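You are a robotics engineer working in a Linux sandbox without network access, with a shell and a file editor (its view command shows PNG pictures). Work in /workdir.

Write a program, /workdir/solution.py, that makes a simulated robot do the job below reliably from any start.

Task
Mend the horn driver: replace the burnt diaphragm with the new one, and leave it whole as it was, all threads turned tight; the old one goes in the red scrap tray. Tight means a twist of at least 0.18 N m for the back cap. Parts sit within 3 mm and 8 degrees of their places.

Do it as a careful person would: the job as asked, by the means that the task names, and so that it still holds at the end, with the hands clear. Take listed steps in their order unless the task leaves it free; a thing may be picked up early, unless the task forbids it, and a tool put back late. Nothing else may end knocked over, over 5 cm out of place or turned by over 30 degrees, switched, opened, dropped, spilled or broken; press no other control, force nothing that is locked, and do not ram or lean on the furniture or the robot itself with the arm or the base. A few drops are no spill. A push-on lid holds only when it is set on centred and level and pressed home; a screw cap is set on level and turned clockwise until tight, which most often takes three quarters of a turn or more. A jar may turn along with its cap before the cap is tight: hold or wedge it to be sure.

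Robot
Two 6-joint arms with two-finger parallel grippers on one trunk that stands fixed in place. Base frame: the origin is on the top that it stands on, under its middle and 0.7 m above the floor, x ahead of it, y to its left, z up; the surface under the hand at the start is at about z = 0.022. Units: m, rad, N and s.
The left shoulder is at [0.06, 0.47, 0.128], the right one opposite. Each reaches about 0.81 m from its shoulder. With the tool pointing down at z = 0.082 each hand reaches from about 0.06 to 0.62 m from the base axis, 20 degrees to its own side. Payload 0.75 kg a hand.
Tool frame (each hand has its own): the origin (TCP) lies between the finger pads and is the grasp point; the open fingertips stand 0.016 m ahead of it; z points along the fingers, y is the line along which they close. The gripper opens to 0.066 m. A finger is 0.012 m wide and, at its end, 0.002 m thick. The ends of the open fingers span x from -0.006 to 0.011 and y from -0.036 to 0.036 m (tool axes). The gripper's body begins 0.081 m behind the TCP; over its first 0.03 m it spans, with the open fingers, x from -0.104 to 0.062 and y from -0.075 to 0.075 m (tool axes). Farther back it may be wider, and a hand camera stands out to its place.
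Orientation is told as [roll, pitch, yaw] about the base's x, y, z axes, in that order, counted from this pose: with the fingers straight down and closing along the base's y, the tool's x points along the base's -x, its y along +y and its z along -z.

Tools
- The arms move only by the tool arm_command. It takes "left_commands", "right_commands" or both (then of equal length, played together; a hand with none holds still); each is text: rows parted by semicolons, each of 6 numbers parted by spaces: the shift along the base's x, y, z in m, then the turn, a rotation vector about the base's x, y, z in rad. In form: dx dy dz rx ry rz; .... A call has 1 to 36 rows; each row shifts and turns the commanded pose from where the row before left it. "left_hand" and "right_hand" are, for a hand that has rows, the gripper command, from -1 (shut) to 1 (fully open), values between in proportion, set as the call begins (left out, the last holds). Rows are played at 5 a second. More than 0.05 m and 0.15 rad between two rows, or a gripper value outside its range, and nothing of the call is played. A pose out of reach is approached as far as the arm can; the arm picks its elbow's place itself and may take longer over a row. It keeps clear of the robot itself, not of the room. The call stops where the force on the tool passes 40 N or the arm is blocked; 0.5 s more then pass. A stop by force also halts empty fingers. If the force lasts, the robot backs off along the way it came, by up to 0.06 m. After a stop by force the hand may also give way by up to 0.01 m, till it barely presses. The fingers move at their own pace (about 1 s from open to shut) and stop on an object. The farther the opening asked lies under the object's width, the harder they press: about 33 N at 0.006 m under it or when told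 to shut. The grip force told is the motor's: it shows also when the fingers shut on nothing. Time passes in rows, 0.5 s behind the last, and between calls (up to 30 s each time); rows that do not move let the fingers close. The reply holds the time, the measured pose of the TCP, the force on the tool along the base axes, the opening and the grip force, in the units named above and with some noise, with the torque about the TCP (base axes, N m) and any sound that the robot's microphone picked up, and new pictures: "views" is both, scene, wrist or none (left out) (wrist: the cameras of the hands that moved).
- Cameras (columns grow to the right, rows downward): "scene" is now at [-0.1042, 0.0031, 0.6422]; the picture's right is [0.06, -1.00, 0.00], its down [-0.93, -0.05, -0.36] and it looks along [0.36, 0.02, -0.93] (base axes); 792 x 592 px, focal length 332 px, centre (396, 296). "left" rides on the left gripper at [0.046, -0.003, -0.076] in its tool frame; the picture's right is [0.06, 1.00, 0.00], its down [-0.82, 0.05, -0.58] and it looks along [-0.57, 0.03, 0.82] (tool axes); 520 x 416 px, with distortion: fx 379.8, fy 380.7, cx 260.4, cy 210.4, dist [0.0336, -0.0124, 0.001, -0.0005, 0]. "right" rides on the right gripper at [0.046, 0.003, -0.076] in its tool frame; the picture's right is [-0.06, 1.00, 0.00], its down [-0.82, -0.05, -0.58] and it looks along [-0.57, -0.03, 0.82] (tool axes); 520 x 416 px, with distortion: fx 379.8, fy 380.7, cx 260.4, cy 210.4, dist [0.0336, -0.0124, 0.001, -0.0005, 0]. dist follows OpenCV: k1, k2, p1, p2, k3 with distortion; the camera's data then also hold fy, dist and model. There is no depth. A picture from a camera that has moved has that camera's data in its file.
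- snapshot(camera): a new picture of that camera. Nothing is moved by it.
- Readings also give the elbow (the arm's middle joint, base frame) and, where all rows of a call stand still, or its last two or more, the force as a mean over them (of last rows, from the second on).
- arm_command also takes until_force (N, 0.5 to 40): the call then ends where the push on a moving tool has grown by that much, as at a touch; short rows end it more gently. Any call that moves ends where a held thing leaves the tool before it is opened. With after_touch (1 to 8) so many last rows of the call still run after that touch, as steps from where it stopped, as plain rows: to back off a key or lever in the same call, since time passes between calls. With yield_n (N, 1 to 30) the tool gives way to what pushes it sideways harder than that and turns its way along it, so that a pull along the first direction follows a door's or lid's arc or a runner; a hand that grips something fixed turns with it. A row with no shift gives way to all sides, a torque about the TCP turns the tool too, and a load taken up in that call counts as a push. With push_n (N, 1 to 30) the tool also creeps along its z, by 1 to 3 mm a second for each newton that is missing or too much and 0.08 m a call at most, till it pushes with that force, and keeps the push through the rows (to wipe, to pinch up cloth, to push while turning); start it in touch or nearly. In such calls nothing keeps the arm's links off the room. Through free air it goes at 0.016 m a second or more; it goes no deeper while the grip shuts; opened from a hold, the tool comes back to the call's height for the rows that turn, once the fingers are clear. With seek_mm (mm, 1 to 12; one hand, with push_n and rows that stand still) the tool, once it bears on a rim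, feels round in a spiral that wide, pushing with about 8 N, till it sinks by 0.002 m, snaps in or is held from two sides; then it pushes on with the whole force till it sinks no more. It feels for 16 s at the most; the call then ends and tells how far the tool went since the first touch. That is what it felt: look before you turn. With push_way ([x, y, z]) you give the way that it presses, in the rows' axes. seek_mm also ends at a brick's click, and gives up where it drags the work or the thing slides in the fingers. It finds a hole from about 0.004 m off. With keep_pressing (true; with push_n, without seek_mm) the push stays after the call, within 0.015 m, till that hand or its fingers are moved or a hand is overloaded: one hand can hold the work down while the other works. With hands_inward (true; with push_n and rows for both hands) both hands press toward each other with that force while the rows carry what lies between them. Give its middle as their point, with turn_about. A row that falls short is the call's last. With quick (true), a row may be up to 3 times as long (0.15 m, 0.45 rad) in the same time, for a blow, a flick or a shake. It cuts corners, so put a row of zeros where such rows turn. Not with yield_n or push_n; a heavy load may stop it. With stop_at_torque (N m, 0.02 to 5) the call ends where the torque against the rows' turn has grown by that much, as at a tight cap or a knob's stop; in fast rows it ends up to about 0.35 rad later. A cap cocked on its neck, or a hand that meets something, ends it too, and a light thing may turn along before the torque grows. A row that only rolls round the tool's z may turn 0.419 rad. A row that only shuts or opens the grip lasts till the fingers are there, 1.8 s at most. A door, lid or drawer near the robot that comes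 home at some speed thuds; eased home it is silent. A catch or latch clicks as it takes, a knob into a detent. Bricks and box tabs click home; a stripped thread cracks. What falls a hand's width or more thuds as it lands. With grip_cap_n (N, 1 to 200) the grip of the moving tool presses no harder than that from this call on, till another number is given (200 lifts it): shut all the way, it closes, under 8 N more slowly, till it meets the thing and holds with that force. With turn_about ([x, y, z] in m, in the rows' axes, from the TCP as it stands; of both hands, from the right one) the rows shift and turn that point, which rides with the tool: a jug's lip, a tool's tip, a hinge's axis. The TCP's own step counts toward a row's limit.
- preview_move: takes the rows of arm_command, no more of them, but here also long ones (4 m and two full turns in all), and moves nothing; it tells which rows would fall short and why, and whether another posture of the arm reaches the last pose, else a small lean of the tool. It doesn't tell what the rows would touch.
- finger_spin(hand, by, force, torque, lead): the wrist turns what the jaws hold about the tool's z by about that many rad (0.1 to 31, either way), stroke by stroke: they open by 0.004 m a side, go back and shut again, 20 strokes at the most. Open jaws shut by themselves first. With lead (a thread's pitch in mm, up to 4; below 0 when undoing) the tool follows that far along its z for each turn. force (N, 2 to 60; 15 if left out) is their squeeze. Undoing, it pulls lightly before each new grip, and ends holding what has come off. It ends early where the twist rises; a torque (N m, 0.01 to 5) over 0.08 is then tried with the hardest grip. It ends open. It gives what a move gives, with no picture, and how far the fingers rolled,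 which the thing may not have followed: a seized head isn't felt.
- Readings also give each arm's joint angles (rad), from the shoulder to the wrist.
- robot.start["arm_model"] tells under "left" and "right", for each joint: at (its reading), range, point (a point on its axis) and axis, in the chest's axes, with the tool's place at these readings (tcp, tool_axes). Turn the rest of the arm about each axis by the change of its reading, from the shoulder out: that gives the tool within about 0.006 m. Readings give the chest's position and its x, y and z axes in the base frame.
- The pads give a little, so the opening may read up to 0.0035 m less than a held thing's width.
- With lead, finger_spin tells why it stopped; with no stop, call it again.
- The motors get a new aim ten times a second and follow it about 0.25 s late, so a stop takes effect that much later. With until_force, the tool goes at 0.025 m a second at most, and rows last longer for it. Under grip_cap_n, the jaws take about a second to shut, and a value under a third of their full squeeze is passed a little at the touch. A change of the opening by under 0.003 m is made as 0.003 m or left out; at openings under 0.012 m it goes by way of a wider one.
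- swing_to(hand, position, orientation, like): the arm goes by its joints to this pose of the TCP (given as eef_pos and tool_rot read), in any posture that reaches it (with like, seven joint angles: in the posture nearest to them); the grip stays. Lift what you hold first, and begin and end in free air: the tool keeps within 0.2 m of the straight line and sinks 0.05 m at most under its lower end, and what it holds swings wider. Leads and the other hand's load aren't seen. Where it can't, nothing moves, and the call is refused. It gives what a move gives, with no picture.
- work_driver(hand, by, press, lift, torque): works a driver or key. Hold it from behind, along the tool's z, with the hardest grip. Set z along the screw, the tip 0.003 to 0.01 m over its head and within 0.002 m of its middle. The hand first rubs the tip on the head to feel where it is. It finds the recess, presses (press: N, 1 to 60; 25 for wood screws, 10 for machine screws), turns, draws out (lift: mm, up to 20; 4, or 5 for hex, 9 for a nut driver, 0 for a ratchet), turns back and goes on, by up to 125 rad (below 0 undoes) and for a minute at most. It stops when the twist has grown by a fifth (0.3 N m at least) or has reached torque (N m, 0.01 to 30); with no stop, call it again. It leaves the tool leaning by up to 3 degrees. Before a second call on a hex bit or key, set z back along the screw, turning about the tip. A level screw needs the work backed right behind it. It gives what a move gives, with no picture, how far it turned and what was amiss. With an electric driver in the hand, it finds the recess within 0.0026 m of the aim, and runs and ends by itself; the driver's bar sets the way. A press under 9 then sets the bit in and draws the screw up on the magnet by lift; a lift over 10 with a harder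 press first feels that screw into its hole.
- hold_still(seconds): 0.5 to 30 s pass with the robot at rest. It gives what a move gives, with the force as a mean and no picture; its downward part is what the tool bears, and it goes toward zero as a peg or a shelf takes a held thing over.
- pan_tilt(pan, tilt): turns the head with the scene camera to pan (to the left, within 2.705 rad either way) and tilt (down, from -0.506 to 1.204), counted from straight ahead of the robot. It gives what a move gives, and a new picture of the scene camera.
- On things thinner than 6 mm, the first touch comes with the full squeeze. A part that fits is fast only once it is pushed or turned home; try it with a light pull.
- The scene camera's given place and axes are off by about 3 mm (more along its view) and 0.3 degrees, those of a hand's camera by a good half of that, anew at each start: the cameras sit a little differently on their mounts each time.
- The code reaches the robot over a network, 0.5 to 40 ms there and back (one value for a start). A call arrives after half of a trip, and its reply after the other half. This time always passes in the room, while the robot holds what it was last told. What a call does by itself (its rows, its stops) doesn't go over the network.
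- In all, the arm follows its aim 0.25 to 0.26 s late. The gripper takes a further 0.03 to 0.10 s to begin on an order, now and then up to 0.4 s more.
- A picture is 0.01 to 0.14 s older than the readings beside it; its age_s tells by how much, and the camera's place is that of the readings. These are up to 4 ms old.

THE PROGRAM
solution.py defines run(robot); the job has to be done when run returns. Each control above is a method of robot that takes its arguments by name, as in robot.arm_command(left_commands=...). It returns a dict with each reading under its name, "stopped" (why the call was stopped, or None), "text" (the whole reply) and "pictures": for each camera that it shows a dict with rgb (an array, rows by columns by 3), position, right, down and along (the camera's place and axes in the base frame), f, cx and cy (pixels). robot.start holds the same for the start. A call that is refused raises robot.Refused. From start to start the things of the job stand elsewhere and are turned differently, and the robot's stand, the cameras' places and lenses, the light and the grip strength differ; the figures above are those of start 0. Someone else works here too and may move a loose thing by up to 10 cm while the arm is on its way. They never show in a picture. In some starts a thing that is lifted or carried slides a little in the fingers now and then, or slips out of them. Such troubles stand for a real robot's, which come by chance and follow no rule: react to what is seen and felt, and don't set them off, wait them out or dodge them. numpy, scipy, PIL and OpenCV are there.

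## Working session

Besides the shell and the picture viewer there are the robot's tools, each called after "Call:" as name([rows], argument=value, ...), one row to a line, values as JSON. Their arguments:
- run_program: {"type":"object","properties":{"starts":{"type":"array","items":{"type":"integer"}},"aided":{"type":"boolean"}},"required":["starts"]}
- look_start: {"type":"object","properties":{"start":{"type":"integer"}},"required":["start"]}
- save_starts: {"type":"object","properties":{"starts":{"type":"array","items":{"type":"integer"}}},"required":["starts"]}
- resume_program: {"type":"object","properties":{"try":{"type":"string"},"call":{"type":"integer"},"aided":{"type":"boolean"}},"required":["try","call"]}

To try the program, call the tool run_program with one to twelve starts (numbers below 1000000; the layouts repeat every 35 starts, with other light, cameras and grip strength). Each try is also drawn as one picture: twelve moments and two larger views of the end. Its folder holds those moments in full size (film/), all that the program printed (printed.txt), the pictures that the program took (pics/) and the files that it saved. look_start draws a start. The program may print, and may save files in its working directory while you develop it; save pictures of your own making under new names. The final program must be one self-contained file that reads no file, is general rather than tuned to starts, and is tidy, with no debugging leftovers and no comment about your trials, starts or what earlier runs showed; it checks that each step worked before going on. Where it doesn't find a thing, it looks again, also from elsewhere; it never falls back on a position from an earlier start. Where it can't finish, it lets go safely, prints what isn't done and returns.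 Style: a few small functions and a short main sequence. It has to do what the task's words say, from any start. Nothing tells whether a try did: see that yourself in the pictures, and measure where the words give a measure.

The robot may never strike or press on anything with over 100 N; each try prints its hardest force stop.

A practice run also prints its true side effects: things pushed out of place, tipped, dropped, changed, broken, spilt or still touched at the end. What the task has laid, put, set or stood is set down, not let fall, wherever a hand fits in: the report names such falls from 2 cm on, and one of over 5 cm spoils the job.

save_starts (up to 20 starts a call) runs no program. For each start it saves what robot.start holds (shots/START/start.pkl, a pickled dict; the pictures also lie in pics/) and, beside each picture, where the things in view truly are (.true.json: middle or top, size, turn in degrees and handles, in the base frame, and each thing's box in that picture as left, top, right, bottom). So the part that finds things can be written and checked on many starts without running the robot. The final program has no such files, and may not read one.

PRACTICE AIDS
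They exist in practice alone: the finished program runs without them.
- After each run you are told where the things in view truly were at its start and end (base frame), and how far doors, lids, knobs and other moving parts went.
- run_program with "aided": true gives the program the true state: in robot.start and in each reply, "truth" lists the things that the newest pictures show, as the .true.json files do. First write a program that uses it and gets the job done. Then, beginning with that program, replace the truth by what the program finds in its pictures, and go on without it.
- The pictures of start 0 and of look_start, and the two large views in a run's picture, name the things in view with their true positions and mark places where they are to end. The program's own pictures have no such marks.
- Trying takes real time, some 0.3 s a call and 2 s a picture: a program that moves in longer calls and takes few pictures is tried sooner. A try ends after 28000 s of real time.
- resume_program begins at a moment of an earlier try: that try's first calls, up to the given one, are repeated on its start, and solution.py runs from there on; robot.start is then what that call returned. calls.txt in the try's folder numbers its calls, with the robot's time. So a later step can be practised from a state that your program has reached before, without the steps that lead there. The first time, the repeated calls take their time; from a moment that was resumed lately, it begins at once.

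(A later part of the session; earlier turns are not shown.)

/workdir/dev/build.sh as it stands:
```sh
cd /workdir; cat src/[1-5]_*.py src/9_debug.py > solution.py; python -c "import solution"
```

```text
truly, parts that move: radio volume knob turns from 0 (shut) to 270 (open) degrees: 0 at the start, 0 to 0 on the way, 0 at the end; radio tuning knob turns from 0 (shut) to 270 (open) degrees: 0 at the start, 0 to 0 on the way, 0 at the end; radio tone knob turns from 0 (shut) to 270 (open) degrees: 0 at the start, 0 to 0 on the way, 0 at the end; iron heat dial turns from 0 (shut) to 240 (open) degrees: 140 at the start, 140 to 140 on the way, 140 at the end; right bench drawer slides from 0 (shut) to 280 (open) mm: 0 at the start, 0 to 0 on the way, 0 at the end; left bench drawer slides from 0 (shut) to 280 (open) mm: 0 at the start, 0 to 0 on the way, 0 at the end
Done: take the back cap off
Done: take the clamp ring off
Done: put the burnt diaphragm in the scrap tray
Done: fit the new diaphragm
Done: put the clamp ring back
Done: screw the back cap on tight

start 134: the program ran to its end; ended at 523 s after 371 calls; force stops 0; side effects: none; picture: runs/034_start134/film.png
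truly, at the start (base frame, m): new diaphragm middle [0.186, 0.194, 0.01], turned -79.0 degrees; back cap middle [0.14, 0.0, 0.067], turned -90.0 degrees; scrap top [0.127, -0.153, 0.004], turned -107.0 degrees; radio volume knob middle [0.341, 0.16, 0.106], turned to 0.0 degrees (shut 0.0, open 270.0); radio tuning knob middle [0.341, 0.183, 0.106], turned to 0.0 degrees (shut 0.0, open 270.0); radio tone knob middle [0.341, 0.206, 0.106], turned to 0.0 degrees (shut 0.0, open 270.0); terminal tag middle [0.364, -0.032, 0.051], turned -40.0 degrees; amplifier board middle [0.356, 0.047, 0.066], turned -90.0 degrees; portable radio middle [0.365, 0.246, 0.057], turned -90.0 degrees; short cream wire middle [0.409, -0.049, 0.051], turned -90.0 degrees; three-inch woofer middle [0.399, -0.006, 0.067], turned -78.0 degrees; blue amplifier lead middle [0.401, 0.059, 0.054]; black speaker wire middle [0.409, -0.192, 0.024]; red speaker wire middle [0.409, -0.196, 0.024]; blue cable hank middle [0.433, 0.306, 0.062], turned -90.0 degrees; subwoofer cabinet middle [0.407, -0.323, 0.109], turned -54.0 degrees
truly, at the end (base frame, m): new diaphragm middle [0.14, 0.0, 0.059], turned -90.0 degrees; back cap middle [0.14, 0.0, 0.067], turned 8.0 degrees; burnt diaphragm middle [0.128, -0.155, 0.009], turned -136.0 degrees; scrap top [0.127, -0.153, 0.004], turned -107.0 degrees; radio tone knob middle [0.341, 0.206, 0.106], turned to 0.0 degrees (shut 0.0, open 270.0); radio tuning knob middle [0.341, 0.183, 0.106], turned to 0.0 degrees (shut 0.0, open 270.0); radio volume knob middle [0.341, 0.16, 0.106], turned to 0.0 degrees (shut 0.0, open 270.0); white parts tray middle [0.144, 0.224, 0.007], turned -79.0 degrees; black rubber strip middle [0.248, -0.299, 0.002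], turned -89.0 degrees; red scrap tray middle [0.127, -0.153, 0.013], turned -107.0 degrees; pink repair ticket middle [0.29, -0.288, 0.001], its own corners [[0.301, -0.252, 0.0], [0.252, -0.287, 0.0], [0.279, -0.324, 0.0], [0.327, -0.289, 0.0]], 100% lying open; portable radio middle [0.365, 0.246, 0.057], turned -90.0 degrees; subwoofer cabinet middle [0.407, -0.323, 0.109], turned -54.0 degrees; blue cable hank middle [0.433, 0.306, 0.062], turned -90.0 degrees; amplifier board middle [0.356, 0.047, 0.066], turned -90.0 degrees; black speaker wire middle [0.409, -0.192, 0.024]
truly, parts that move: radio volume knob turns from 0 (shut) to 270 (open) degrees: 0 at the start, 0 to 0 on the way, 0 at the end; radio tuning knob turns from 0 (shut) to 270 (open) degrees: 0 at the start, 0 to 0 on the way, 0 at the end; radio tone knob turns from 0 (shut) to 270 (open) degrees: 0 at the start, 0 to 0 on the way, 0 at the end; right bench drawer slides from 0 (shut) to 280 (open) mm: 0 at the start, 0 to 0 on the way, 0 at the end; left bench drawer slides from 0 (shut) to 280 (open) mm: 0 at the start, 0 to 0 on the way, 0 at the end
Done: take the back cap off
Done: take the clamp ring off
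Done: put the burnt diaphragm in the scrap tray
Done: fit the new diaphragm
Done: put the clamp ring back
Done: screw the back cap on tight

start 158: the program ran to its end; ended at 608 s after 430 calls; force stops 0; side effects: none; picture: runs/034_start158/film.png
truly, at the start (base frame, m): new diaphragm middle [0.174, 0.149, 0.01], turned -97.0 degrees; back cap middle [0.14, -0.05, 0.067], turned -90.0 degrees; scrap top [0.111, -0.265, 0.004], turned -84.0 degrees; subwoofer cabinet middle [0.407, -0.373, 0.109], turned -54.0 degrees; new four-inch woofer middle [0.31, 0.45, 0.024], turned -90.0 degrees; insulating tape middle [0.43, 0.52, 0.01], turned -90.0 degrees; pink repair ticket middle [0.29, -0.338, 0.001], its own corners [[0.301, -0.302, 0.0], [0.252, -0.337, 0.0], [0.279, -0.374, 0.0], [0.327, -0.339, 0.0]], 100% lying open; red speaker wire middle [0.409, -0.246, 0.024]; black speaker wire middle [0.409, -0.242, 0.024]; black rubber strip middle [0.248, -0.349, 0.002], turned -89.0 degrees; sanding block middle [0.45, 0.605, 0.015], turned 0.0 degrees; blue cable hank middle [0.433, 0.256, 0.062], turned -90.0 degrees; screw dish middle [0.29, 0.585, 0.01], turned -90.0 degrees; hand brush middle [0.615, 0.522, 0.039], turned -90.0 degrees; radio cord middle [0.585, 0.384, 0.013]; terminal tag middle [0.364, -0.082, 0.051], turned -40.0 degrees
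truly, at the end (base frame, m): new diaphragm middle [0.14, -0.05, 0.059], turned -90.0 degrees; clamp ring middle [0.14, -0.051, 0.068], turned -91.0 degrees; back cap middle [0.14, -0.051, 0.067], turned 4.0 degrees; burnt diaphragm middle [0.112, -0.268, 0.009], turned -136.0 degrees; scrap top [0.111, -0.265, 0.004], turned -84.0 degrees; radio tone knob middle [0.341, 0.156, 0.106], turned to 0.0 degrees (shut 0.0, open 270.0); radio tuning knob middle [0.341, 0.133, 0.106], turned to 0.0 degrees (shut 0.0, open 270.0); red scrap tray middle [0.111, -0.265, 0.013], turned -84.0 degrees; white parts tray middle [0.143, 0.191, 0.007], turned -97.0 degrees; radio volume knob middle [0.341, 0.11, 0.106], turned to 0.0 degrees (shut 0.0, open 270.0); black rubber strip middle [0.248, -0.349, 0.002], turned -89.0 degrees; portable radio middle [0.365, 0.196, 0.057], turned -90.0 degrees; pink repair ticket middle [0.29, -0.338, 0.001], its own corners [[0.301, -0.302, 0.0], [0.252, -0.337, 0.0], [0.279, -0.374, 0.0], [0.327, -0.339, 0.0]], 100% lying open; subwoofer cabinet middle [0.407, -0.373, 0.109], turned -54.0 degrees; blue cable hank middle [0.433, 0.256, 0.062], turned -90.0 degrees; horn driver magnet middle [0.14, -0.051, 0.036], turned -91.0 degrees
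truly, parts that move: radio tone knob turns from 0 (shut) to 270 (open) degrees: 0 at the start, 0 to 0 on the way, 0 at the end; radio tuning knob turns from 0 (shut) to 270 (open) degrees: 0 at the start, 0 to 0 on the way, 0 at the end; radio volume knob turns from 0 (shut) to 270 (open) degrees: 0 at the start, 0 to 0 on the way, 0 at the end; right bench drawer slides from 0 (shut) to 280 (open) mm: 0 at the start, 0 to 0 on the way, 0 at the end; left bench drawer slides from 0 (shut) to 280 (open) mm: 0 at the start, 0 to 0 on the way, 0 at the end
Done: take the back cap off
Done: take the clamp ring off
Done: put the burnt diaphragm in the scrap tray
Done: fit the new diaphragm
clamp ring: stopped in row 1 (right hand): the held thing left the tool; the commanded pose is now the measured one
Done: put the clamp ring back
Done: screw the back cap on tight
```

```bash
cd /workdir && cp solution.py dev/final_034.py && ls runs | tail -14 && ls runs/034_start124 runs/034_start124/film && cat dev/ev.sh && cat dev/mont.py
```

```text
033_start21
033_start4
034_start124
034_start125
034_start126
034_start127
034_start128
034_start129
034_start130
034_start131
034_start132
034_start133
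034_start134
034_start158
runs/034_start124:
calls.txt
film
film.png
pics
printed.txt
solution.py

runs/034_start124/film:
00_0s.png
01_31s.png
02_76s.png
03_110s.png
04_159s.png
05_236s.png
06_322s.png
07_467s.png
08_546s.png
09_644s.png
10_795s.png
11_908s.png
# events of a run
for d in /workdir/runs/$1_start*; do echo "== ${d##*/}"; grep -E '^## (sight|turn|scrap|seat|screw_on|set_aside)|!!|^ +T |GRIP|TURN' $d/log.txt | awk '/^ +T /{t[$2]=$0; if(after==1)last=$2; next} /STAGED/{after=1; print; next} /^## sight/{if(after){print t[last]; after=0}; printf "sight%s ", $(NF-2) $(NF-1); next} /GRIP/{printf "G(%s %s %.3f) ", $3,$4,$5; next} /^## /{printf "\n%s %s: ", $2, $3; next} /staged:/{next} {print}' | sed -E 's/tilt\[.*yaw.*//; s/; the commanded.*//; s/ +/ /g' | cut -c1-${2:-200}; echo; done
import sys,cv2,numpy as np,glob,os
def mont(files,out,cols=3,scale=1.0,crop=None):
    t=[]
    for f in files:
        im=cv2.imread(f) if isinstance(f,str) else f
        if crop: im=im[crop[1]:crop[3],crop[0]:crop[2]]
        im=cv2.resize(im,None,fx=scale,fy=scale,interpolation=cv2.INTER_CUBIC if scale>1 else cv2.INTER_AREA)
        if isinstance(f,str): cv2.putText(im,os.path.basename(f)[:-4],(3,14),0,0.5,(0,255,255),1)
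        t.append(im)
    h=max(i.shape[0] for i in t); w=max(i.shape[1] for i in t)
    t=[np.pad(i,((0,h-i.shape[0]),(0,w-i.shape[1]),(0,0))) for i in t]
    while len(t)%cols: t.append(np.zeros_like(t[0]))
    cv2.imwrite(out,np.vstack([np.hstack(t[i:i+cols]) for i in range(0,len(t),cols)]))
if __name__=='__main__':
    import argparse
    p=argparse.ArgumentParser(); p.add_argument('f',nargs='+'); p.add_argument('-c',type=int,default=3); p.add_argument('-s',type=float,default=1); p.add_argument('-o',default='/workdir/dev/z.png'); p.add_argument('-r',default=None)
    a=p.parse_args(); mont(a.f,a.o,a.c,a.s,[int(x) for x in a.r.split(',')] if a.r else None)
```

View /workdir/runs/034_start124/film.png

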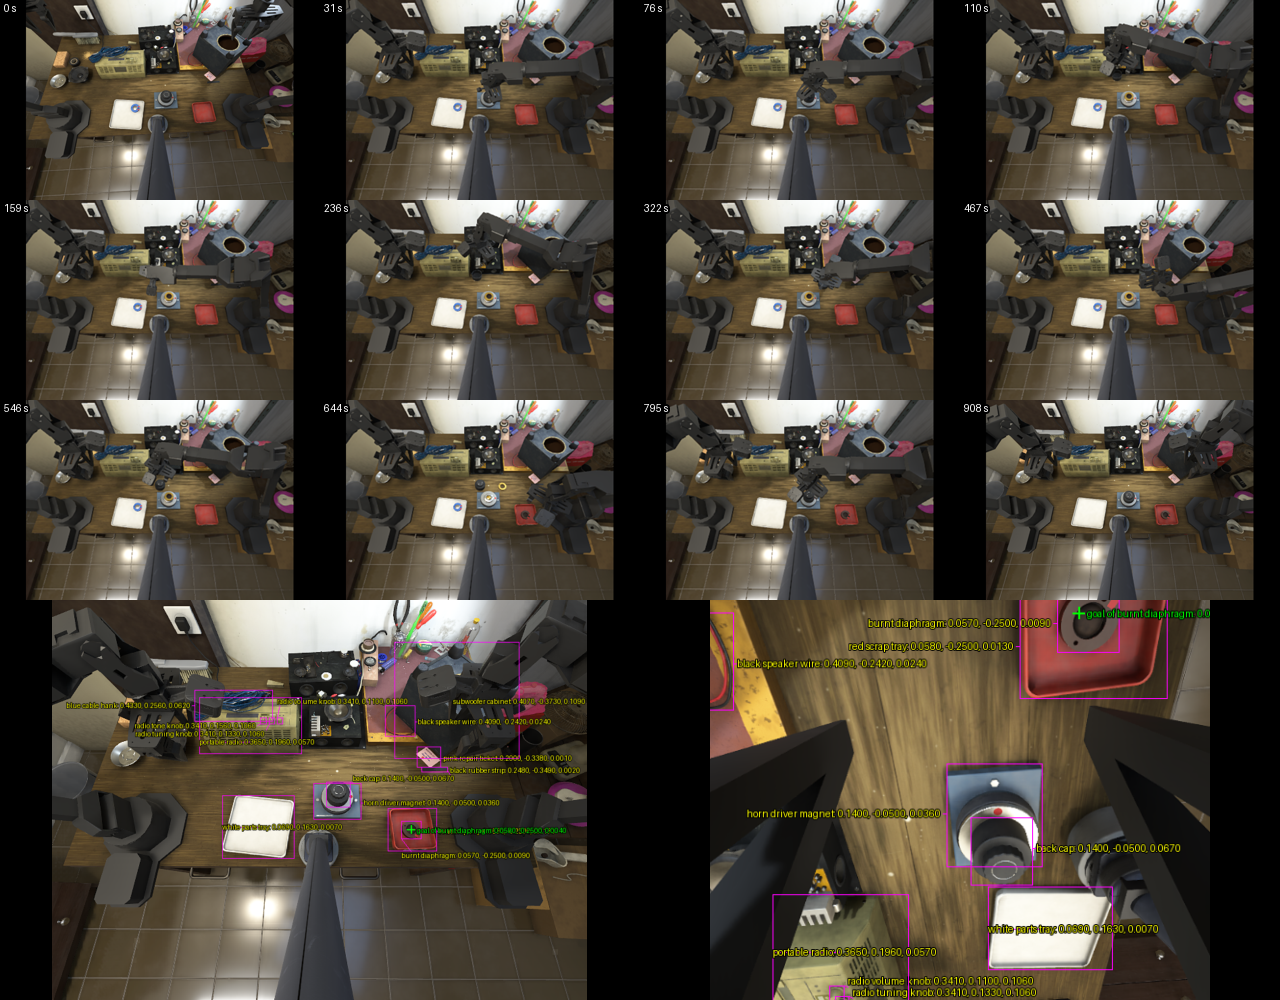

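View /workdir/runs/034_start127/film.png

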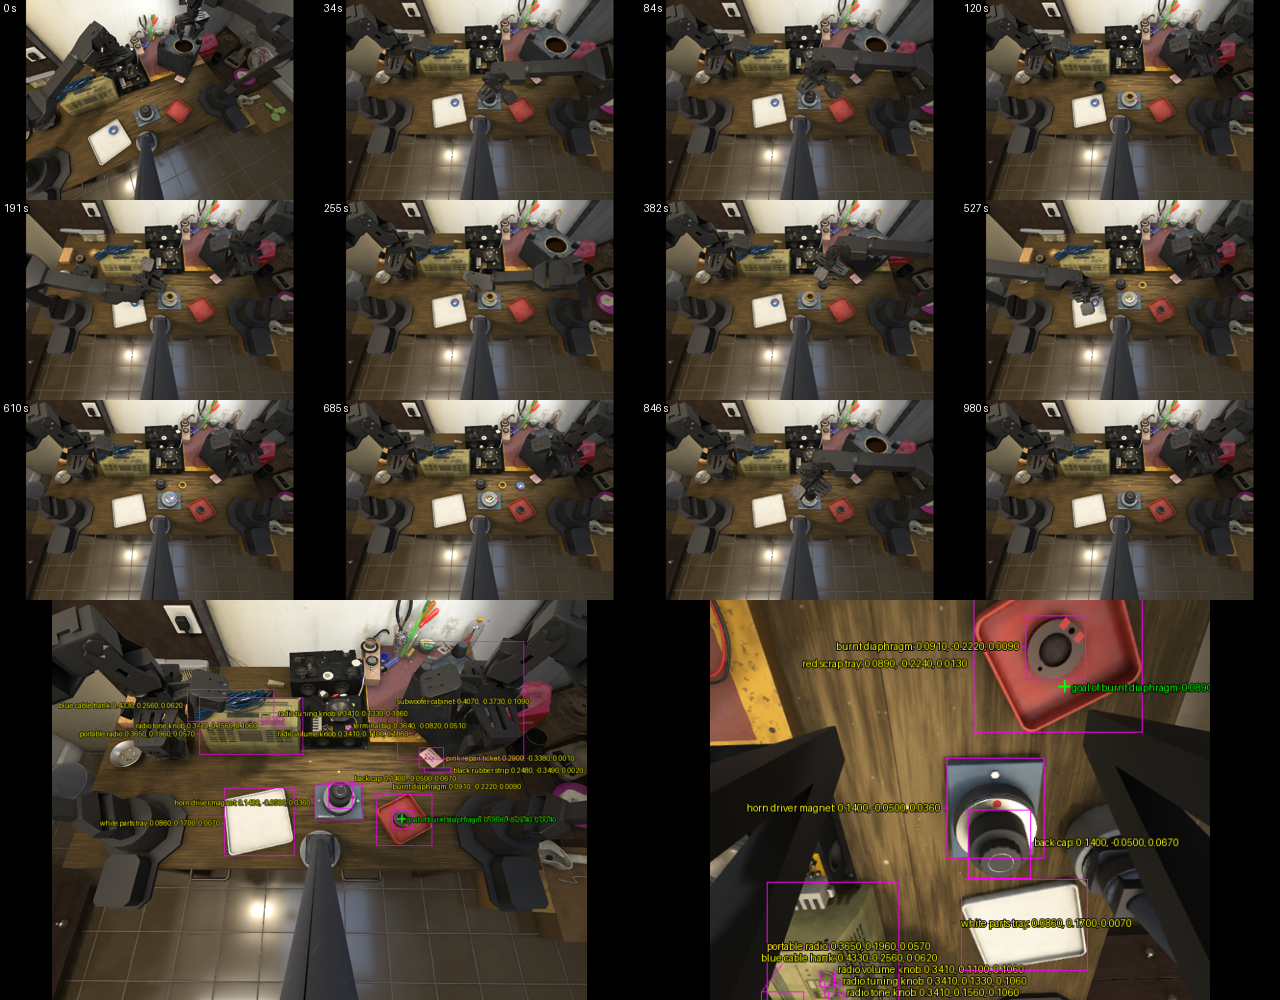

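```bash
cd /workdir && tail -32 runs/034_start133/calls.txt | cut -c1-260; ls runs/034_start133/pics | head -5; ls runs/034_start133/pics | wc -l; cat runs/034_start133/printed.txt; cat src/9_debug.py
```

```text
332 485.2 s arm_command
333 486.9 s arm_command
334 490.2 s arm_command
335 490.3 s snapshot
336 491.6 s arm_command
337 493.0 s arm_command
338 494.3 s arm_command
339 495.6 s arm_command
340 497.0 s arm_command
341 498.3 s arm_command
342 500.1 s arm_command
343 500.8 s arm_command
344 502.7 s arm_command
345 503.6 s arm_command
346 504.6 s arm_command
347 505.5 s arm_command
348 506.4 s arm_command
349 507.4 s arm_command
350 508.3 s arm_command
351 509.2 s arm_command
352 510.2 s arm_command
353 511.1 s arm_command
354 512.0 s arm_command
355 513.0 s arm_command
356 513.9 s arm_command
357 514.6 s arm_command
358 516.4 s arm_command
359 516.4 s snapshot
360 517.8 s arm_command
361 521.5 s arm_command
362 524.0 s arm_command
363 524.8 s arm_command
000_left.json
000_left.png
000_right.json
000_right.png
000_scene.json
118
Done: take the back cap off
Done: take the clamp ring off
Done: put the burnt diaphragm in the scrap tray
Done: fit the new diaphragm
Done: put the clamp ring back
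Done: screw the back cap on tight


# ================================================================ debugging harness (not part of the final program)
import pickle as _pk, time as _time
np.set_printoptions(suppress=True, linewidth=220, precision=4)
_S = dict(n=0, k=0, t=0, view=None, im=None, rec=[], truth={})
_f = None
def log(*a):
    global _f
    if _f is None: _f = open('log.txt', 'w')
    print(*a, file=_f, flush=True)
def mm(v): return '[' + ' '.join(f'{1e3*x:.1f}' for x in v) + ']'
def ps(T): return mm(T[:3, 3]) + ' tilt' + mm(T[:2, 2] * np.sign(T[2, 2])) + f' yaw {yaw_of(T):.3f}'
class _Robot:
    def __init__(s, r): s.r = r; s.start = r.start; s.Refused = r.Refused
    def __getattr__(s, name):
        def call(**kw):
            o = getattr(s.r, name)(**kw); _S['n'] += 1; _S['t'] = o.get('clock', _S['t'])
            _S['rec'].append((_S['n'], name, kw, {k: v for k, v in o.items() if k not in ('pictures', 'truth')}))
            extra = [t for t in o['text'].split('\n') if not t.startswith(('left_', 'right_', 'chest', 'head pan', 'clock', 'left joints', 'right joints', 'truth'))]
            if name == 'arm_command':
                h = 'left' if 'left_commands' in kw else 'right'
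                rows = np.array([r.split() for r in kw[h + '_commands'].split(';')], float); z = (Rotation.from_euler('xyz', o[h + '_tool_rot']).as_matrix() @ DOWN[:3, :3])[:2, 2]
                log(f"{_S['n']} {_S['t']:.0f}s {h[0]} d{mm(rows.sum(0))}", *[f'{k[-4:]}={v:.2f}' for k, v in kw.items() if 'commands' not in k], '->', mm(o[h + '_eef_pos']), mm(-z), o[h + '_tool_rot'][2],
                    'F', *o[h + '_contact_force'], 'Mz', o[h + '_moment'][2], 'w', o[h + '_gripper_width'], o[h + '_grip_force'], o['stopped'] or '', *extra)
            elif name != 'snapshot': log(_S['n'], name, kw, o['stopped'], *extra)
            if isinstance(o.get('truth'), list):
                for t in o['truth']:
                    if any(k in t['name'] for k in ('diaphragm', 'back cap', 'clamp', 'magnet')):
                        v = (t.get('centre'), t.get('yaw'), t.get('tilt'))
                        if _S['truth'].get(t['name']) != v: _S['truth'][t['name']] = v; log('      T', t['name'], *v)
            return o
        return call
_view_init = View.__init__
def _vi(self, picture):
    _view_init(self, picture); self.pic = picture; self.n = _S['n']; self.raw = picture['rgb']; self.drawn = [None]
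View.__init__ = _vi
_fit = fit
def fit(view, edges, pose, slack, reaches=(8, 5, 3, 2)):
    out, q = _fit(view, edges, pose, slack, reaches)
    if view.drawn[0] is None: view.drawn[0] = np.ascontiguousarray((255 * (view.raw[:, :, ::-1] / 255) ** .7).astype(np.uint8))
    at = edge_pixels(view, edges, out)[0]; hid = sample(view.hidden, at, 1) > 0
    for u, h in zip(np.round(at).astype(int), hid):
        if not h and 0 <= u[0] < view.drawn[0].shape[1] and 0 <= u[1] < view.drawn[0].shape[0]: view.drawn[0][u[1], u[0]] = (0, 255, 0)
    cv2.imwrite(f'fit{view.n:03d}.png', view.drawn[0])
    return out, q
_fp, _fd = fit_part, fit_driver
def fit_part(view, part, pose, *a, **k):
    out, q = _fp(view, part, pose, *a, **k); log(f'   {view.n} see {part.name}{part.tilt or ""} q {q:.2f}', ps(out), 'moved', mm(gap(out, pose)[:3]))
    _pk.dump((part.name + str(part.tilt or ''), view.pic, view.pose, np.packbits(view.hidden), pose, a, k, out, q), open(f'see{view.n:03d}_{part.name[:3]}.pkl', 'wb')); return out, q
def fit_driver(view, pose, *a, **k):
    out, q = _fd(view, pose, *a, **k); log(f'   {view.n} see driver q {q:.2f}', ps(out), 'moved', mm(gap(out, pose)[:3]))
    _pk.dump(('driver', view.pic, view.pose, np.packbits(view.hidden), pose, a, k, out, q), open(f'see{view.n:03d}_dri.pkl', 'wb')); return out, q
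def _trace(cls, name):
    f = getattr(cls, name)
    def g(self, *a, **k):
        log('##', name, *[(x.name + f' {x.tilt:.2f}' * (x.tilt > 0) if hasattr(x, 'name') else None) or (mm(x[:3, 3]) if np.ndim(x) == 2 else x) for x in a])
        return f(self, *a, **k)
    g.__name__ = name
    setattr(cls, name, g)
if 'Job' in globals():
    for _n in ('survey', 'unscrew', 'pick', 'set_aside', 'scrap', 'seat', 'screw_on', 'free_hand', 'find', 'sightings', 'tighten_stroke', 'turn_up', 'regain'):
        if hasattr(Job, _n): _trace(Job, _n)
_settle = Arm.settle
def _st(self, goal, tries=6):
    _settle(self, goal, tries); log('   miss', mm(gap(goal, self.pose)), 'at', mm(self.pose[:3, 3]))
Arm.settle = _st
_survey = Job.survey
def _su(self):
    try: _survey(self)
    finally:
        if self.overview is not None: _pk.dump(self.overview.pic, open(f"scene{_S['n']:03d}.pkl", 'wb'))
Job.survey = _su
_run = run
def run(robot):
    try: _run(_Robot(robot))
    finally: _pk.dump((robot.start['arm_model'], _S['rec']), open('rec.pkl', 'wb'))
```

View /workdir/runs/034_start133/film.png

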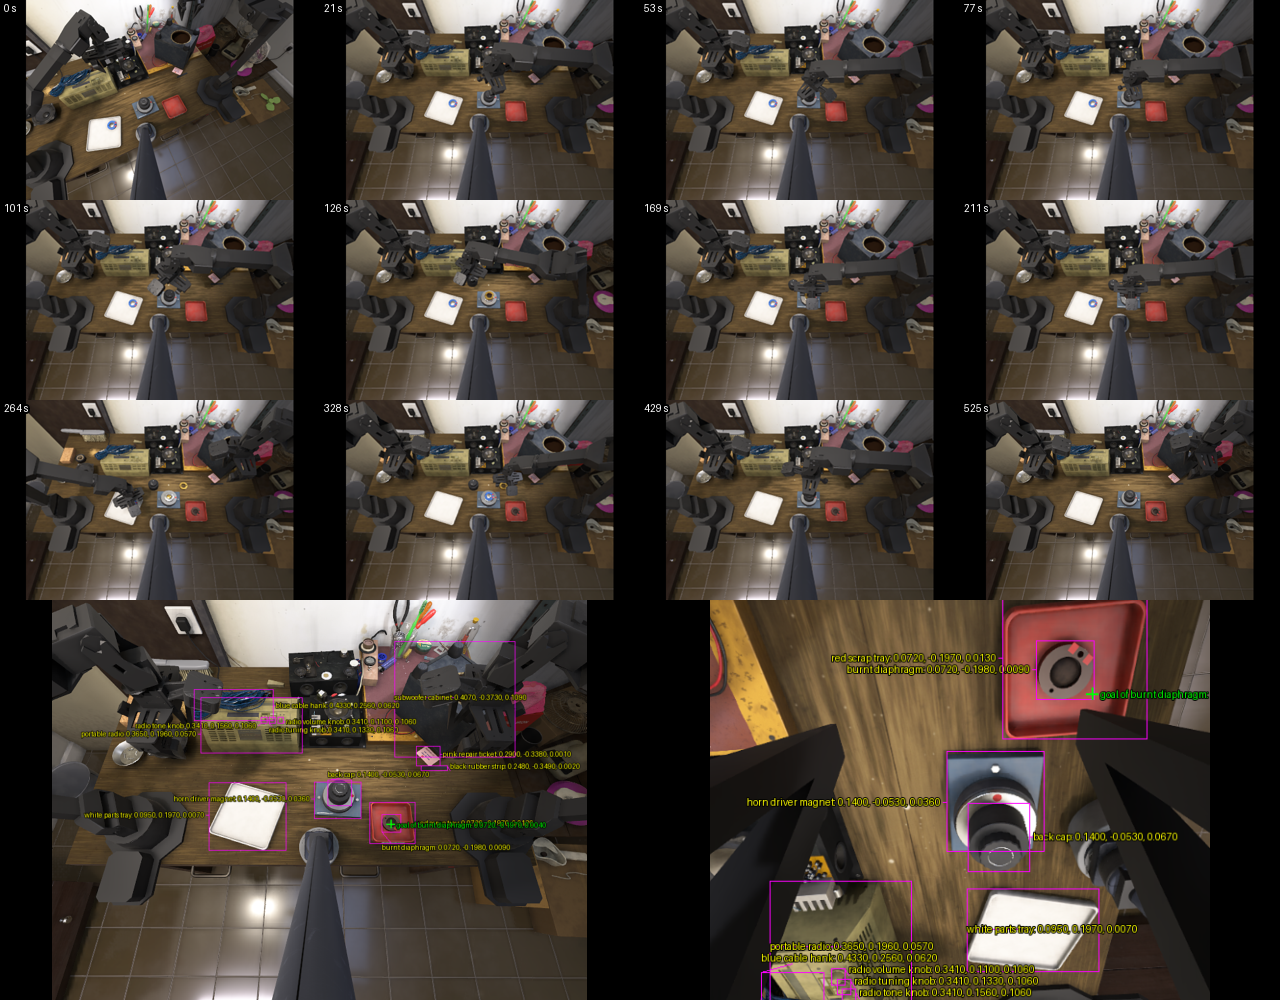

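```bash
cd /workdir && cp -r src dev/src_034 && sh dev/build.sh && wc -l solution.py
```

```text
1252 solution.py
```

Call:
run_program(starts=[133,124,127,158], aided=true)

```text
start 133: the program ran to its end; ended at 601 s after 418 calls; force stops 0; side effects: none; picture: runs/035_start133/film.png
truly, at the start (base frame, m): new diaphragm middle [0.118, 0.151, 0.01], turned -107.0 degrees; back cap middle [0.14, -0.05, 0.067], turned -90.0 degrees; scrap top [0.072, -0.197, 0.004], turned -90.0 degrees; radio volume knob middle [0.341, 0.11, 0.106], turned to 0.0 degrees (shut 0.0, open 270.0); subwoofer cabinet middle [0.407, -0.373, 0.109], turned -54.0 degrees; radio tuning knob middle [0.341, 0.133, 0.106], turned to 0.0 degrees (shut 0.0, open 270.0); amplifier board middle [0.356, -0.003, 0.066], turned -90.0 degrees; radio tone knob middle [0.341, 0.156, 0.106], turned to 0.0 degrees (shut 0.0, open 270.0); blue amplifier lead middle [0.401, 0.009, 0.054]; three-inch woofer middle [0.399, -0.056, 0.067], turned -78.0 degrees; terminal tag middle [0.364, -0.082, 0.051], turned -40.0 degrees; square speaker box middle [0.405, -0.047, 0.026], turned -90.0 degrees; small transformer middle [0.468, -0.007, 0.063], turned -132.0 degrees; black flat screwdriver middle [0.483, -0.526, 0.029], turned -83.0 degrees; portable radio middle [0.365, 0.196, 0.057], turned -90.0 degrees; horn driver magnet middle [0.14, -0.05, 0.036], turned -90.0 degrees
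truly, at the end (base frame, m): new diaphragm middle [0.14, -0.05, 0.059], turned -90.0 degrees; clamp ring middle [0.14, -0.05, 0.068], turned -90.0 degrees; back cap middle [0.14, -0.05, 0.067], turned -53.0 degrees; burnt diaphragm middle [0.072, -0.196, 0.009], turned -127.0 degrees; scrap top [0.072, -0.197, 0.004], turned -90.0 degrees; radio tone knob middle [0.341, 0.156, 0.106], turned to 0.0 degrees (shut 0.0, open 270.0); radio tuning knob middle [0.341, 0.133, 0.106], turned to 0.0 degrees (shut 0.0, open 270.0); white parts tray middle [0.095, 0.197, 0.007], turned -107.0 degrees; radio volume knob middle [0.341, 0.11, 0.106], turned to 0.0 degrees (shut 0.0, open 270.0); red scrap tray middle [0.072, -0.197, 0.013], turned -90.0 degrees; black rubber strip middle [0.248, -0.349, 0.002], turned -89.0 degrees; portable radio middle [0.365, 0.196, 0.057], turned -90.0 degrees; pink repair ticket middle [0.29, -0.338, 0.001], its own corners [[0.301, -0.302, 0.0], [0.252, -0.337, 0.0], [0.279, -0.374, 0.0], [0.327, -0.339, 0.0]], 100% lying open; horn driver magnet middle [0.14, -0.05, 0.036], turned -90.0 degrees; subwoofer cabinet middle [0.407, -0.373, 0.109], turned -54.0 degrees; blue cable hank middle [0.433, 0.256, 0.062], turned -90.0 degrees
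truly, parts that move: radio volume knob turns from 0 (shut) to 270 (open) degrees: 0 at the start, 0 to 0 on the way, 0 at the end; radio tuning knob turns from 0 (shut) to 270 (open) degrees: 0 at the start, 0 to 0 on the way, 0 at the end; radio tone knob turns from 0 (shut) to 270 (open) degrees: 0 at the start, 0 to 0 on the way, 0 at the end; iron heat dial turns from 0 (shut) to 240 (open) degrees: 140 at the start, 140 to 140 on the way, 140 at the end; right bench drawer slides from 0 (shut) to 280 (open) mm: 0 at the start, 0 to 0 on the way, 0 at the end; left bench drawer slides from 0 (shut) to 280 (open) mm: 0 at the start, 0 to 0 on the way, 0 at the end
Done: take the back cap off
Done: take the clamp ring off
Done: put the burnt diaphragm in the scrap tray
Done: fit the new diaphragm
Done: put the clamp ring back
back cap: the back cap is not where it should be
Done: screw the back cap on tight

start 124: the program ran to its end; ended at 493 s after 351 calls; force stops 0; side effects: none; picture: runs/035_start124/film.png
truly, at the start (base frame, m): new diaphragm middle [0.1, 0.121, 0.01], turned -96.0 degrees; back cap middle [0.14, -0.05, 0.067], turned -90.0 degrees; scrap top [0.058, -0.25, 0.004], turned -88.0 degrees; subwoofer cabinet middle [0.407, -0.373, 0.109], turned -54.0 degrees; new four-inch woofer middle [0.31, 0.45, 0.024], turned -90.0 degrees; insulating tape middle [0.43, 0.52, 0.01], turned -90.0 degrees; pink repair ticket middle [0.29, -0.338, 0.001], its own corners [[0.301, -0.302, 0.0], [0.252, -0.337, 0.0], [0.279, -0.374, 0.0], [0.327, -0.339, 0.0]], 100% lying open; black rubber strip middle [0.248, -0.349, 0.002], turned -89.0 degrees; blue cable hank middle [0.433, 0.256, 0.062], turned -90.0 degrees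; sanding block middle [0.45, 0.605, 0.015], turned 0.0 degrees; red speaker wire middle [0.409, -0.246, 0.024]; black speaker wire middle [0.409, -0.242, 0.024]; hand brush middle [0.615, 0.522, 0.039], turned -90.0 degrees; screw dish middle [0.29, 0.585, 0.01], turned -90.0 degrees; radio cord middle [0.585, 0.384, 0.013]; portable radio middle [0.365, 0.196, 0.057], turned -90.0 degrees
truly, at the end (base frame, m): new diaphragm middle [0.14, -0.049, 0.059], turned -89.0 degrees; back cap middle [0.14, -0.05, 0.067], turned 5.0 degrees; burnt diaphragm middle [0.057, -0.25, 0.009], turned -121.0 degrees; scrap top [0.058, -0.25, 0.004], turned -88.0 degrees; radio tone knob middle [0.341, 0.156, 0.106], turned to 0.0 degrees (shut 0.0, open 270.0); radio tuning knob middle [0.341, 0.133, 0.106], turned to 0.0 degrees (shut 0.0, open 270.0); radio volume knob middle [0.341, 0.11, 0.106], turned to 0.0 degrees (shut 0.0, open 270.0); red scrap tray middle [0.058, -0.25, 0.013], turned -88.0 degrees; black rubber strip middle [0.248, -0.349, 0.002], turned -89.0 degrees; white parts tray middle [0.069, 0.163, 0.007], turned -96.0 degrees; pink repair ticket middle [0.29, -0.338, 0.001], its own corners [[0.301, -0.302, 0.0], [0.252, -0.337, 0.0], [0.279, -0.374, 0.0], [0.327, -0.339, 0.0]], 100% lying open; portable radio middle [0.365, 0.196, 0.057], turned -90.0 degrees; subwoofer cabinet middle [0.407, -0.373, 0.109], turned -54.0 degrees; horn driver magnet middle [0.14, -0.05, 0.036], turned -90.0 degrees; blue cable hank middle [0.433, 0.256, 0.062], turned -90.0 degrees; terminal tag middle [0.364, -0.082, 0.051], turned -40.0 degrees
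truly, parts that move: radio tone knob turns from 0 (shut) to 270 (open) degrees: 0 at the start, 0 to 0 on the way, 0 at the end; radio tuning knob turns from 0 (shut) to 270 (open) degrees: 0 at the start, 0 to 0 on the way, 0 at the end; radio volume knob turns from 0 (shut) to 270 (open) degrees: 0 at the start, 0 to 0 on the way, 0 at the end; right bench drawer slides from 0 (shut) to 280 (open) mm: 0 at the start, 0 to 0 on the way, 0 at the end; left bench drawer slides from 0 (shut) to 280 (open) mm: 0 at the start, 0 to 0 on the way, 0 at the end
Done: take the back cap off
Done: take the clamp ring off
Done: put the burnt diaphragm in the scrap tray
Done: fit the new diaphragm
Done: put the clamp ring back
Done: screw the back cap on tight

start 127: the program ran to its end; ended at 480 s after 336 calls; force stops 0; side effects: none; picture: runs/035_start127/film.png
truly, at the start (base frame, m): new diaphragm middle [0.129, 0.141, 0.01], turned -77.0 degrees; back cap middle [0.14, -0.05, 0.067], turned -90.0 degrees; scrap top [0.091, -0.223, 0.004], turned -63.0 degrees; subwoofer cabinet middle [0.407, -0.373, 0.109], turned -54.0 degrees; radio volume knob middle [0.341, 0.11, 0.106], turned to 0.0 degrees (shut 0.0, open 270.0); amplifier board middle [0.356, -0.003, 0.066], turned -90.0 degrees; radio tuning knob middle [0.341, 0.133, 0.106], turned to 0.0 degrees (shut 0.0, open 270.0); three-inch woofer middle [0.399, -0.056, 0.067], turned -78.0 degrees; radio tone knob middle [0.341, 0.156, 0.106], turned to 0.0 degrees (shut 0.0, open 270.0); blue amplifier lead middle [0.401, 0.009, 0.054]; terminal tag middle [0.364, -0.082, 0.051], turned -40.0 degrees; square speaker box middle [0.405, -0.047, 0.026], turned -90.0 degrees;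 small transformer middle [0.468, -0.007, 0.063], turned -132.0 degrees; horn driver magnet middle [0.14, -0.05, 0.036], turned -90.0 degrees; pink repair ticket middle [0.29, -0.338, 0.001], its own corners [[0.301, -0.302, 0.0], [0.252, -0.337, 0.0], [0.279, -0.374, 0.0], [0.327, -0.339, 0.0]], 100% lying open; red crocodile clip middle [0.482, -0.046, 0.053], turned 118.0 degrees
truly, at the end (base frame, m): new diaphragm middle [0.141, -0.051, 0.059], turned -91.0 degrees; back cap middle [0.141, -0.051, 0.067], turned -1.0 degrees; burnt diaphragm middle [0.092, -0.223, 0.009], turned -129.0 degrees; scrap top [0.091, -0.223, 0.004], turned -63.0 degrees; radio tone knob middle [0.341, 0.156, 0.106], turned to 0.0 degrees (shut 0.0, open 270.0); radio tuning knob middle [0.341, 0.133, 0.106], turned to 0.0 degrees (shut 0.0, open 270.0); radio volume knob middle [0.341, 0.11, 0.106], turned to 0.0 degrees (shut 0.0, open 270.0); red scrap tray middle [0.091, -0.223, 0.013], turned -63.0 degrees; black rubber strip middle [0.248, -0.349, 0.002], turned -89.0 degrees; white parts tray middle [0.086, 0.17, 0.007], turned -77.0 degrees; portable radio middle [0.365, 0.196, 0.057], turned -90.0 degrees; pink repair ticket middle [0.29, -0.338, 0.001], its own corners [[0.301, -0.302, 0.0], [0.252, -0.337, 0.0], [0.279, -0.374, 0.0], [0.327, -0.339, 0.0]], 100% lying open; subwoofer cabinet middle [0.407, -0.373, 0.109], turned -54.0 degrees; blue cable hank middle [0.433, 0.256, 0.062], turned -90.0 degrees; horn driver magnet middle [0.141, -0.051, 0.036], turned -91.0 degrees; new four-inch woofer middle [0.31, 0.45, 0.024], turned -90.0 degrees
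truly, parts that move: radio volume knob turns from 0 (shut) to 270 (open) degrees: 0 at the start, 0 to 0 on the way, 0 at the end; radio tuning knob turns from 0 (shut) to 270 (open) degrees: 0 at the start, 0 to 0 on the way, 0 at the end; radio tone knob turns from 0 (shut) to 270 (open) degrees: 0 at the start, 0 to 0 on the way, 0 at the end; right bench drawer slides from 0 (shut) to 280 (open) mm: 0 at the start, 0 to 0 on the way, 0 at the end; left bench drawer slides from 0 (shut) to 280 (open) mm: 0 at the start, 0 to 0 on the way, 0 at the end
Done: take the back cap off
Done: take the clamp ring off
Done: put the burnt diaphragm in the scrap tray
Done: fit the new diaphragm
Done: put the clamp ring back
Done: screw the back cap on tight

start 158: the program ran to its end; ended at 537 s after 376 calls; force stops 0; side effects: none; picture: runs/035_start158/film.png
truly, at the start (base frame, m): new diaphragm middle [0.174, 0.149, 0.01], turned -97.0 degrees; back cap middle [0.14, -0.05, 0.067], turned -90.0 degrees; scrap top [0.111, -0.265, 0.004], turned -84.0 degrees; subwoofer cabinet middle [0.407, -0.373, 0.109], turned -54.0 degrees; new four-inch woofer middle [0.31, 0.45, 0.024], turned -90.0 degrees; insulating tape middle [0.43, 0.52, 0.01], turned -90.0 degrees; pink repair ticket middle [0.29, -0.338, 0.001], its own corners [[0.301, -0.302, 0.0], [0.252, -0.337, 0.0], [0.279, -0.374, 0.0], [0.327, -0.339, 0.0]], 100% lying open; red speaker wire middle [0.409, -0.246, 0.024]; black speaker wire middle [0.409, -0.242, 0.024]; black rubber strip middle [0.248, -0.349, 0.002], turned -89.0 degrees; sanding block middle [0.45, 0.605, 0.015], turned 0.0 degrees; blue cable hank middle [0.433, 0.256, 0.062], turned -90.0 degrees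; screw dish middle [0.29, 0.585, 0.01], turned -90.0 degrees; hand brush middle [0.615, 0.522, 0.039], turned -90.0 degrees; radio cord middle [0.585, 0.384, 0.013]; terminal tag middle [0.364, -0.082, 0.051], turned -40.0 degrees
truly, at the end (base frame, m): new diaphragm middle [0.14, -0.05, 0.059], turned -90.0 degrees; clamp ring middle [0.14, -0.05, 0.068], turned -91.0 degrees; back cap middle [0.14, -0.05, 0.067], turned 6.0 degrees; burnt diaphragm middle [0.113, -0.267, 0.009], turned -137.0 degrees; scrap top [0.111, -0.265, 0.004], turned -84.0 degrees; radio tone knob middle [0.341, 0.156, 0.106], turned to 0.0 degrees (shut 0.0, open 270.0); radio tuning knob middle [0.341, 0.133, 0.106], turned to 0.0 degrees (shut 0.0, open 270.0); white parts tray middle [0.143, 0.191, 0.007], turned -97.0 degrees; red scrap tray middle [0.111, -0.265, 0.013], turned -84.0 degrees; radio volume knob middle [0.341, 0.11, 0.106], turned to 0.0 degrees (shut 0.0, open 270.0); black rubber strip middle [0.248, -0.349, 0.002], turned -89.0 degrees; portable radio middle [0.365, 0.196, 0.057], turned -90.0 degrees; pink repair ticket middle [0.29, -0.338, 0.001], its own corners [[0.301, -0.302, 0.0], [0.252, -0.337, 0.0], [0.279, -0.374, 0.0], [0.327, -0.339, 0.0]], 100% lying open; subwoofer cabinet middle [0.407, -0.373, 0.109], turned -54.0 degrees; blue cable hank middle [0.433, 0.256, 0.062], turned -90.0 degrees; horn driver magnet middle [0.14, -0.05, 0.036], turned -90.0 degrees
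truly, parts that move: radio tone knob turns from 0 (shut) to 270 (open) degrees: 0 at the start, 0 to 0 on the way, 0 at the end; radio tuning knob turns from 0 (shut) to 270 (open) degrees: 0 at the start, 0 to 0 on the way, 0 at the end; radio volume knob turns from 0 (shut) to 270 (open) degrees: 0 at the start, 0 to 0 on the way, 0 at the end; right bench drawer slides from 0 (shut) to 280 (open) mm: 0 at the start, 0 to 0 on the way, 0 at the end; left bench drawer slides from 0 (shut) to 280 (open) mm: 0 at the start, 0 to 0 on the way, 0 at the end
Done: take the back cap off
Done: take the clamp ring off
Done: put the burnt diaphragm in the scrap tray
Done: fit the new diaphragm
Done: put the clamp ring back
Done: screw the back cap on tight
```

```bash
cd /workdir && cat > dev/probe.py <<'E'
def run(robot):
    s = robot.start
    print("moment", s["right_moment"], "force", s["right_contact_force"], "rot", s["right_tool_rot"], "pos", s["right_eef_pos"], "w", s["right_gripper_width"])
    for t in robot.snapshot(camera="right").get("truth", []):
        if any(k in t["name"] for k in ("diaphragm", "back cap", "clamp", "magnet")):
            print(t["name"], t.get("centre"), t.get("yaw"), t.get("tilt"))
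E
cp dev/probe.py solution.py; for s in 133 124 127 158; do echo == $s; grep -E "^[0-9]+ [0-9]+s r d" runs/035_start$s/log.txt | tail -22 | head -19 | sed -E 's/^([0-9]+) [0-9]+s r d\[[^]]* ([-0-9.]+)\].*F (.*) Mz ([-0-9.]+).*/\1 rot \2 F \3 Mz \4/' | tr '\n' ';'; echo; done
```

```text
== 133
396 rot -119.7 F 0.2 -0.2 11.9 Mz 0.01;397 rot -119.7 F 0.4 -0.5 10.8 Mz 0.01;398 rot -119.7 F -1.5 -2.7 11.7 Mz 0.0;399 rot -119.7 F 0.2 0.0 11.7 Mz 0.01;400 rot -119.7 F 0.2 -0.7 11.3 Mz 0.03;401 rot -119.7 F 0.0 0.2 10.2 Mz 0.05;402 rot -119.7 F -0.3 -0.2 11.2 Mz -0.03;403 rot -119.7 F -0.7 -1.7 8.4 Mz 0.01;404 rot -119.7 F -0.2 -0.2 7.9 Mz -0.01;405 rot -119.7 F 0.7 -1.9 7.4 Mz 0.05;406 rot -119.7 F -0.1 0.3 9.4 Mz 0.04;407 rot -119.7 F 0.3 -1.2 7.3 Mz 0.17;408 rot -49.9 F 0.7 -1.5 7.2 Mz 0.14;409 rot -49.9 F -0.3 -1.3 7.0 Mz 0.2;410 rot -49.9 F 0.0 0.6 12.5 Mz 0.27;411 rot -59.8 F -0.5 -3.0 10.8 Mz 0.44;412 rot 2.2 F 2.0 -0.7 -2.9 Mz 0.41;413 rot 0.0 F 0.4 1.8 -0.8 Mz 0.02;415 rot 0.0 F -0.2 0.4 -0.9 Mz 0.03;
== 124
329 rot -119.9 F -1.0 -6.7 12.0 Mz 0.07;330 rot -119.9 F -1.5 -7.0 11.1 Mz 0.08;331 rot -119.9 F -0.7 -5.2 11.4 Mz 0.07;332 rot -119.9 F -2.2 -6.8 11.7 Mz 0.07;333 rot -119.9 F -1.4 -7.3 11.5 Mz 0.07;334 rot -119.9 F -0.5 -4.9 11.2 Mz 0.08;335 rot -119.9 F -1.3 -5.8 9.8 Mz 0.02;336 rot -119.9 F -2.1 -2.4 9.3 Mz 0.02;337 rot -119.9 F -2.0 -2.1 10.1 Mz 0.06;338 rot -119.9 F -1.4 -2.5 10.2 Mz 0.06;339 rot -119.9 F -1.7 -1.9 10.4 Mz 0.08;340 rot -119.9 F -0.5 -1.8 9.8 Mz 0.07;341 rot -119.9 F -0.9 -1.5 9.5 Mz 0.16;342 rot -50.0 F 0.1 -2.0 9.2 Mz 0.23;343 rot -50.0 F -0.4 -3.0 8.9 Mz 0.27;344 rot -60.0 F -0.1 -1.9 8.8 Mz 0.45;345 rot 1.6 F -1.7 -0.4 -0.2 Mz 0.38;346 rot 0.0 F -0.2 -0.5 -1.8 Mz 0.0;348 rot 0.0 F -1.0 -1.7 -0.7 Mz 0.0;
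== 127
314 rot -119.8 F 0.2 -1.3 12.0 Mz 0.03;315 rot -119.8 F -0.6 -2.5 10.5 Mz 0.04;316 rot -119.8 F -0.4 -1.7 10.4 Mz 0.02;317 rot -119.8 F -0.5 -2.4 12.4 Mz 0.01;318 rot -119.8 F -0.1 -1.0 11.5 Mz 0.05;319 rot -119.8 F 1.3 0.8 13.3 Mz 0.04;320 rot -119.8 F 0.9 -0.7 10.4 Mz 0.0;321 rot -119.8 F 1.9 1.3 10.8 Mz 0.05;322 rot -119.8 F 0.4 -2.0 7.1 Mz 0.02;323 rot -119.8 F 0.2 1.5 13.0 Mz 0.02;324 rot -119.8 F 1.3 0.0 10.2 Mz 0.01;325 rot -119.8 F 0.8 -2.5 7.3 Mz 0.05;326 rot -119.8 F 0.8 0.3 10.4 Mz 0.16;327 rot -49.9 F 0.0 -3.9 6.2 Mz 0.21;328 rot -49.9 F 1.2 0.0 9.3 Mz 0.31;329 rot -59.9 F 0.5 0.0 10.0 Mz 0.44;330 rot -1.7 F 1.3 2.4 -0.2 Mz 0.44;331 rot 0.0 F 0.6 0.7 -1.2 Mz 0.02;333 rot 0.0 F -0.2 0.4 -0.9 Mz 0.08;
== 158
354 rot -120.0 F -2.2 -8.5 14.0 Mz 0.06;355 rot -120.0 F -2.4 -8.3 14.2 Mz 0.06;356 rot -120.0 F -2.9 -7.9 14.8 Mz 0.09;357 rot -120.0 F -3.2 -7.7 14.6 Mz 0.04;358 rot -120.0 F -2.0 -9.1 14.2 Mz 0.02;359 rot -120.0 F -1.7 -8.5 14.4 Mz 0.02;360 rot -120.0 F -1.6 -8.0 15.3 Mz 0.04;361 rot -120.0 F -2.3 -8.0 14.7 Mz 0.04;362 rot -120.0 F -1.6 -7.7 15.4 Mz 0.0;363 rot -120.0 F -2.9 -7.4 11.4 Mz 0.05;364 rot -120.0 F -1.6 -7.5 12.0 Mz 0.03;365 rot -120.0 F -1.5 -6.9 11.7 Mz 0.14;366 rot -50.0 F -2.1 -8.4 13.4 Mz 0.15;367 rot -50.0 F -3.2 -8.5 11.7 Mz 0.22;368 rot -50.0 F -2.8 -7.7 14.0 Mz 0.23;369 rot -50.0 F -2.6 -9.0 13.3 Mz 0.4;370 rot 2.5 F -0.7 -3.0 0.9 Mz 0.38;371 rot 0.0 F -0.4 -2.4 -0.1 Mz -0.04;373 rot 0.0 F -0.5 -0.6 0.2 Mz -0.03;
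```

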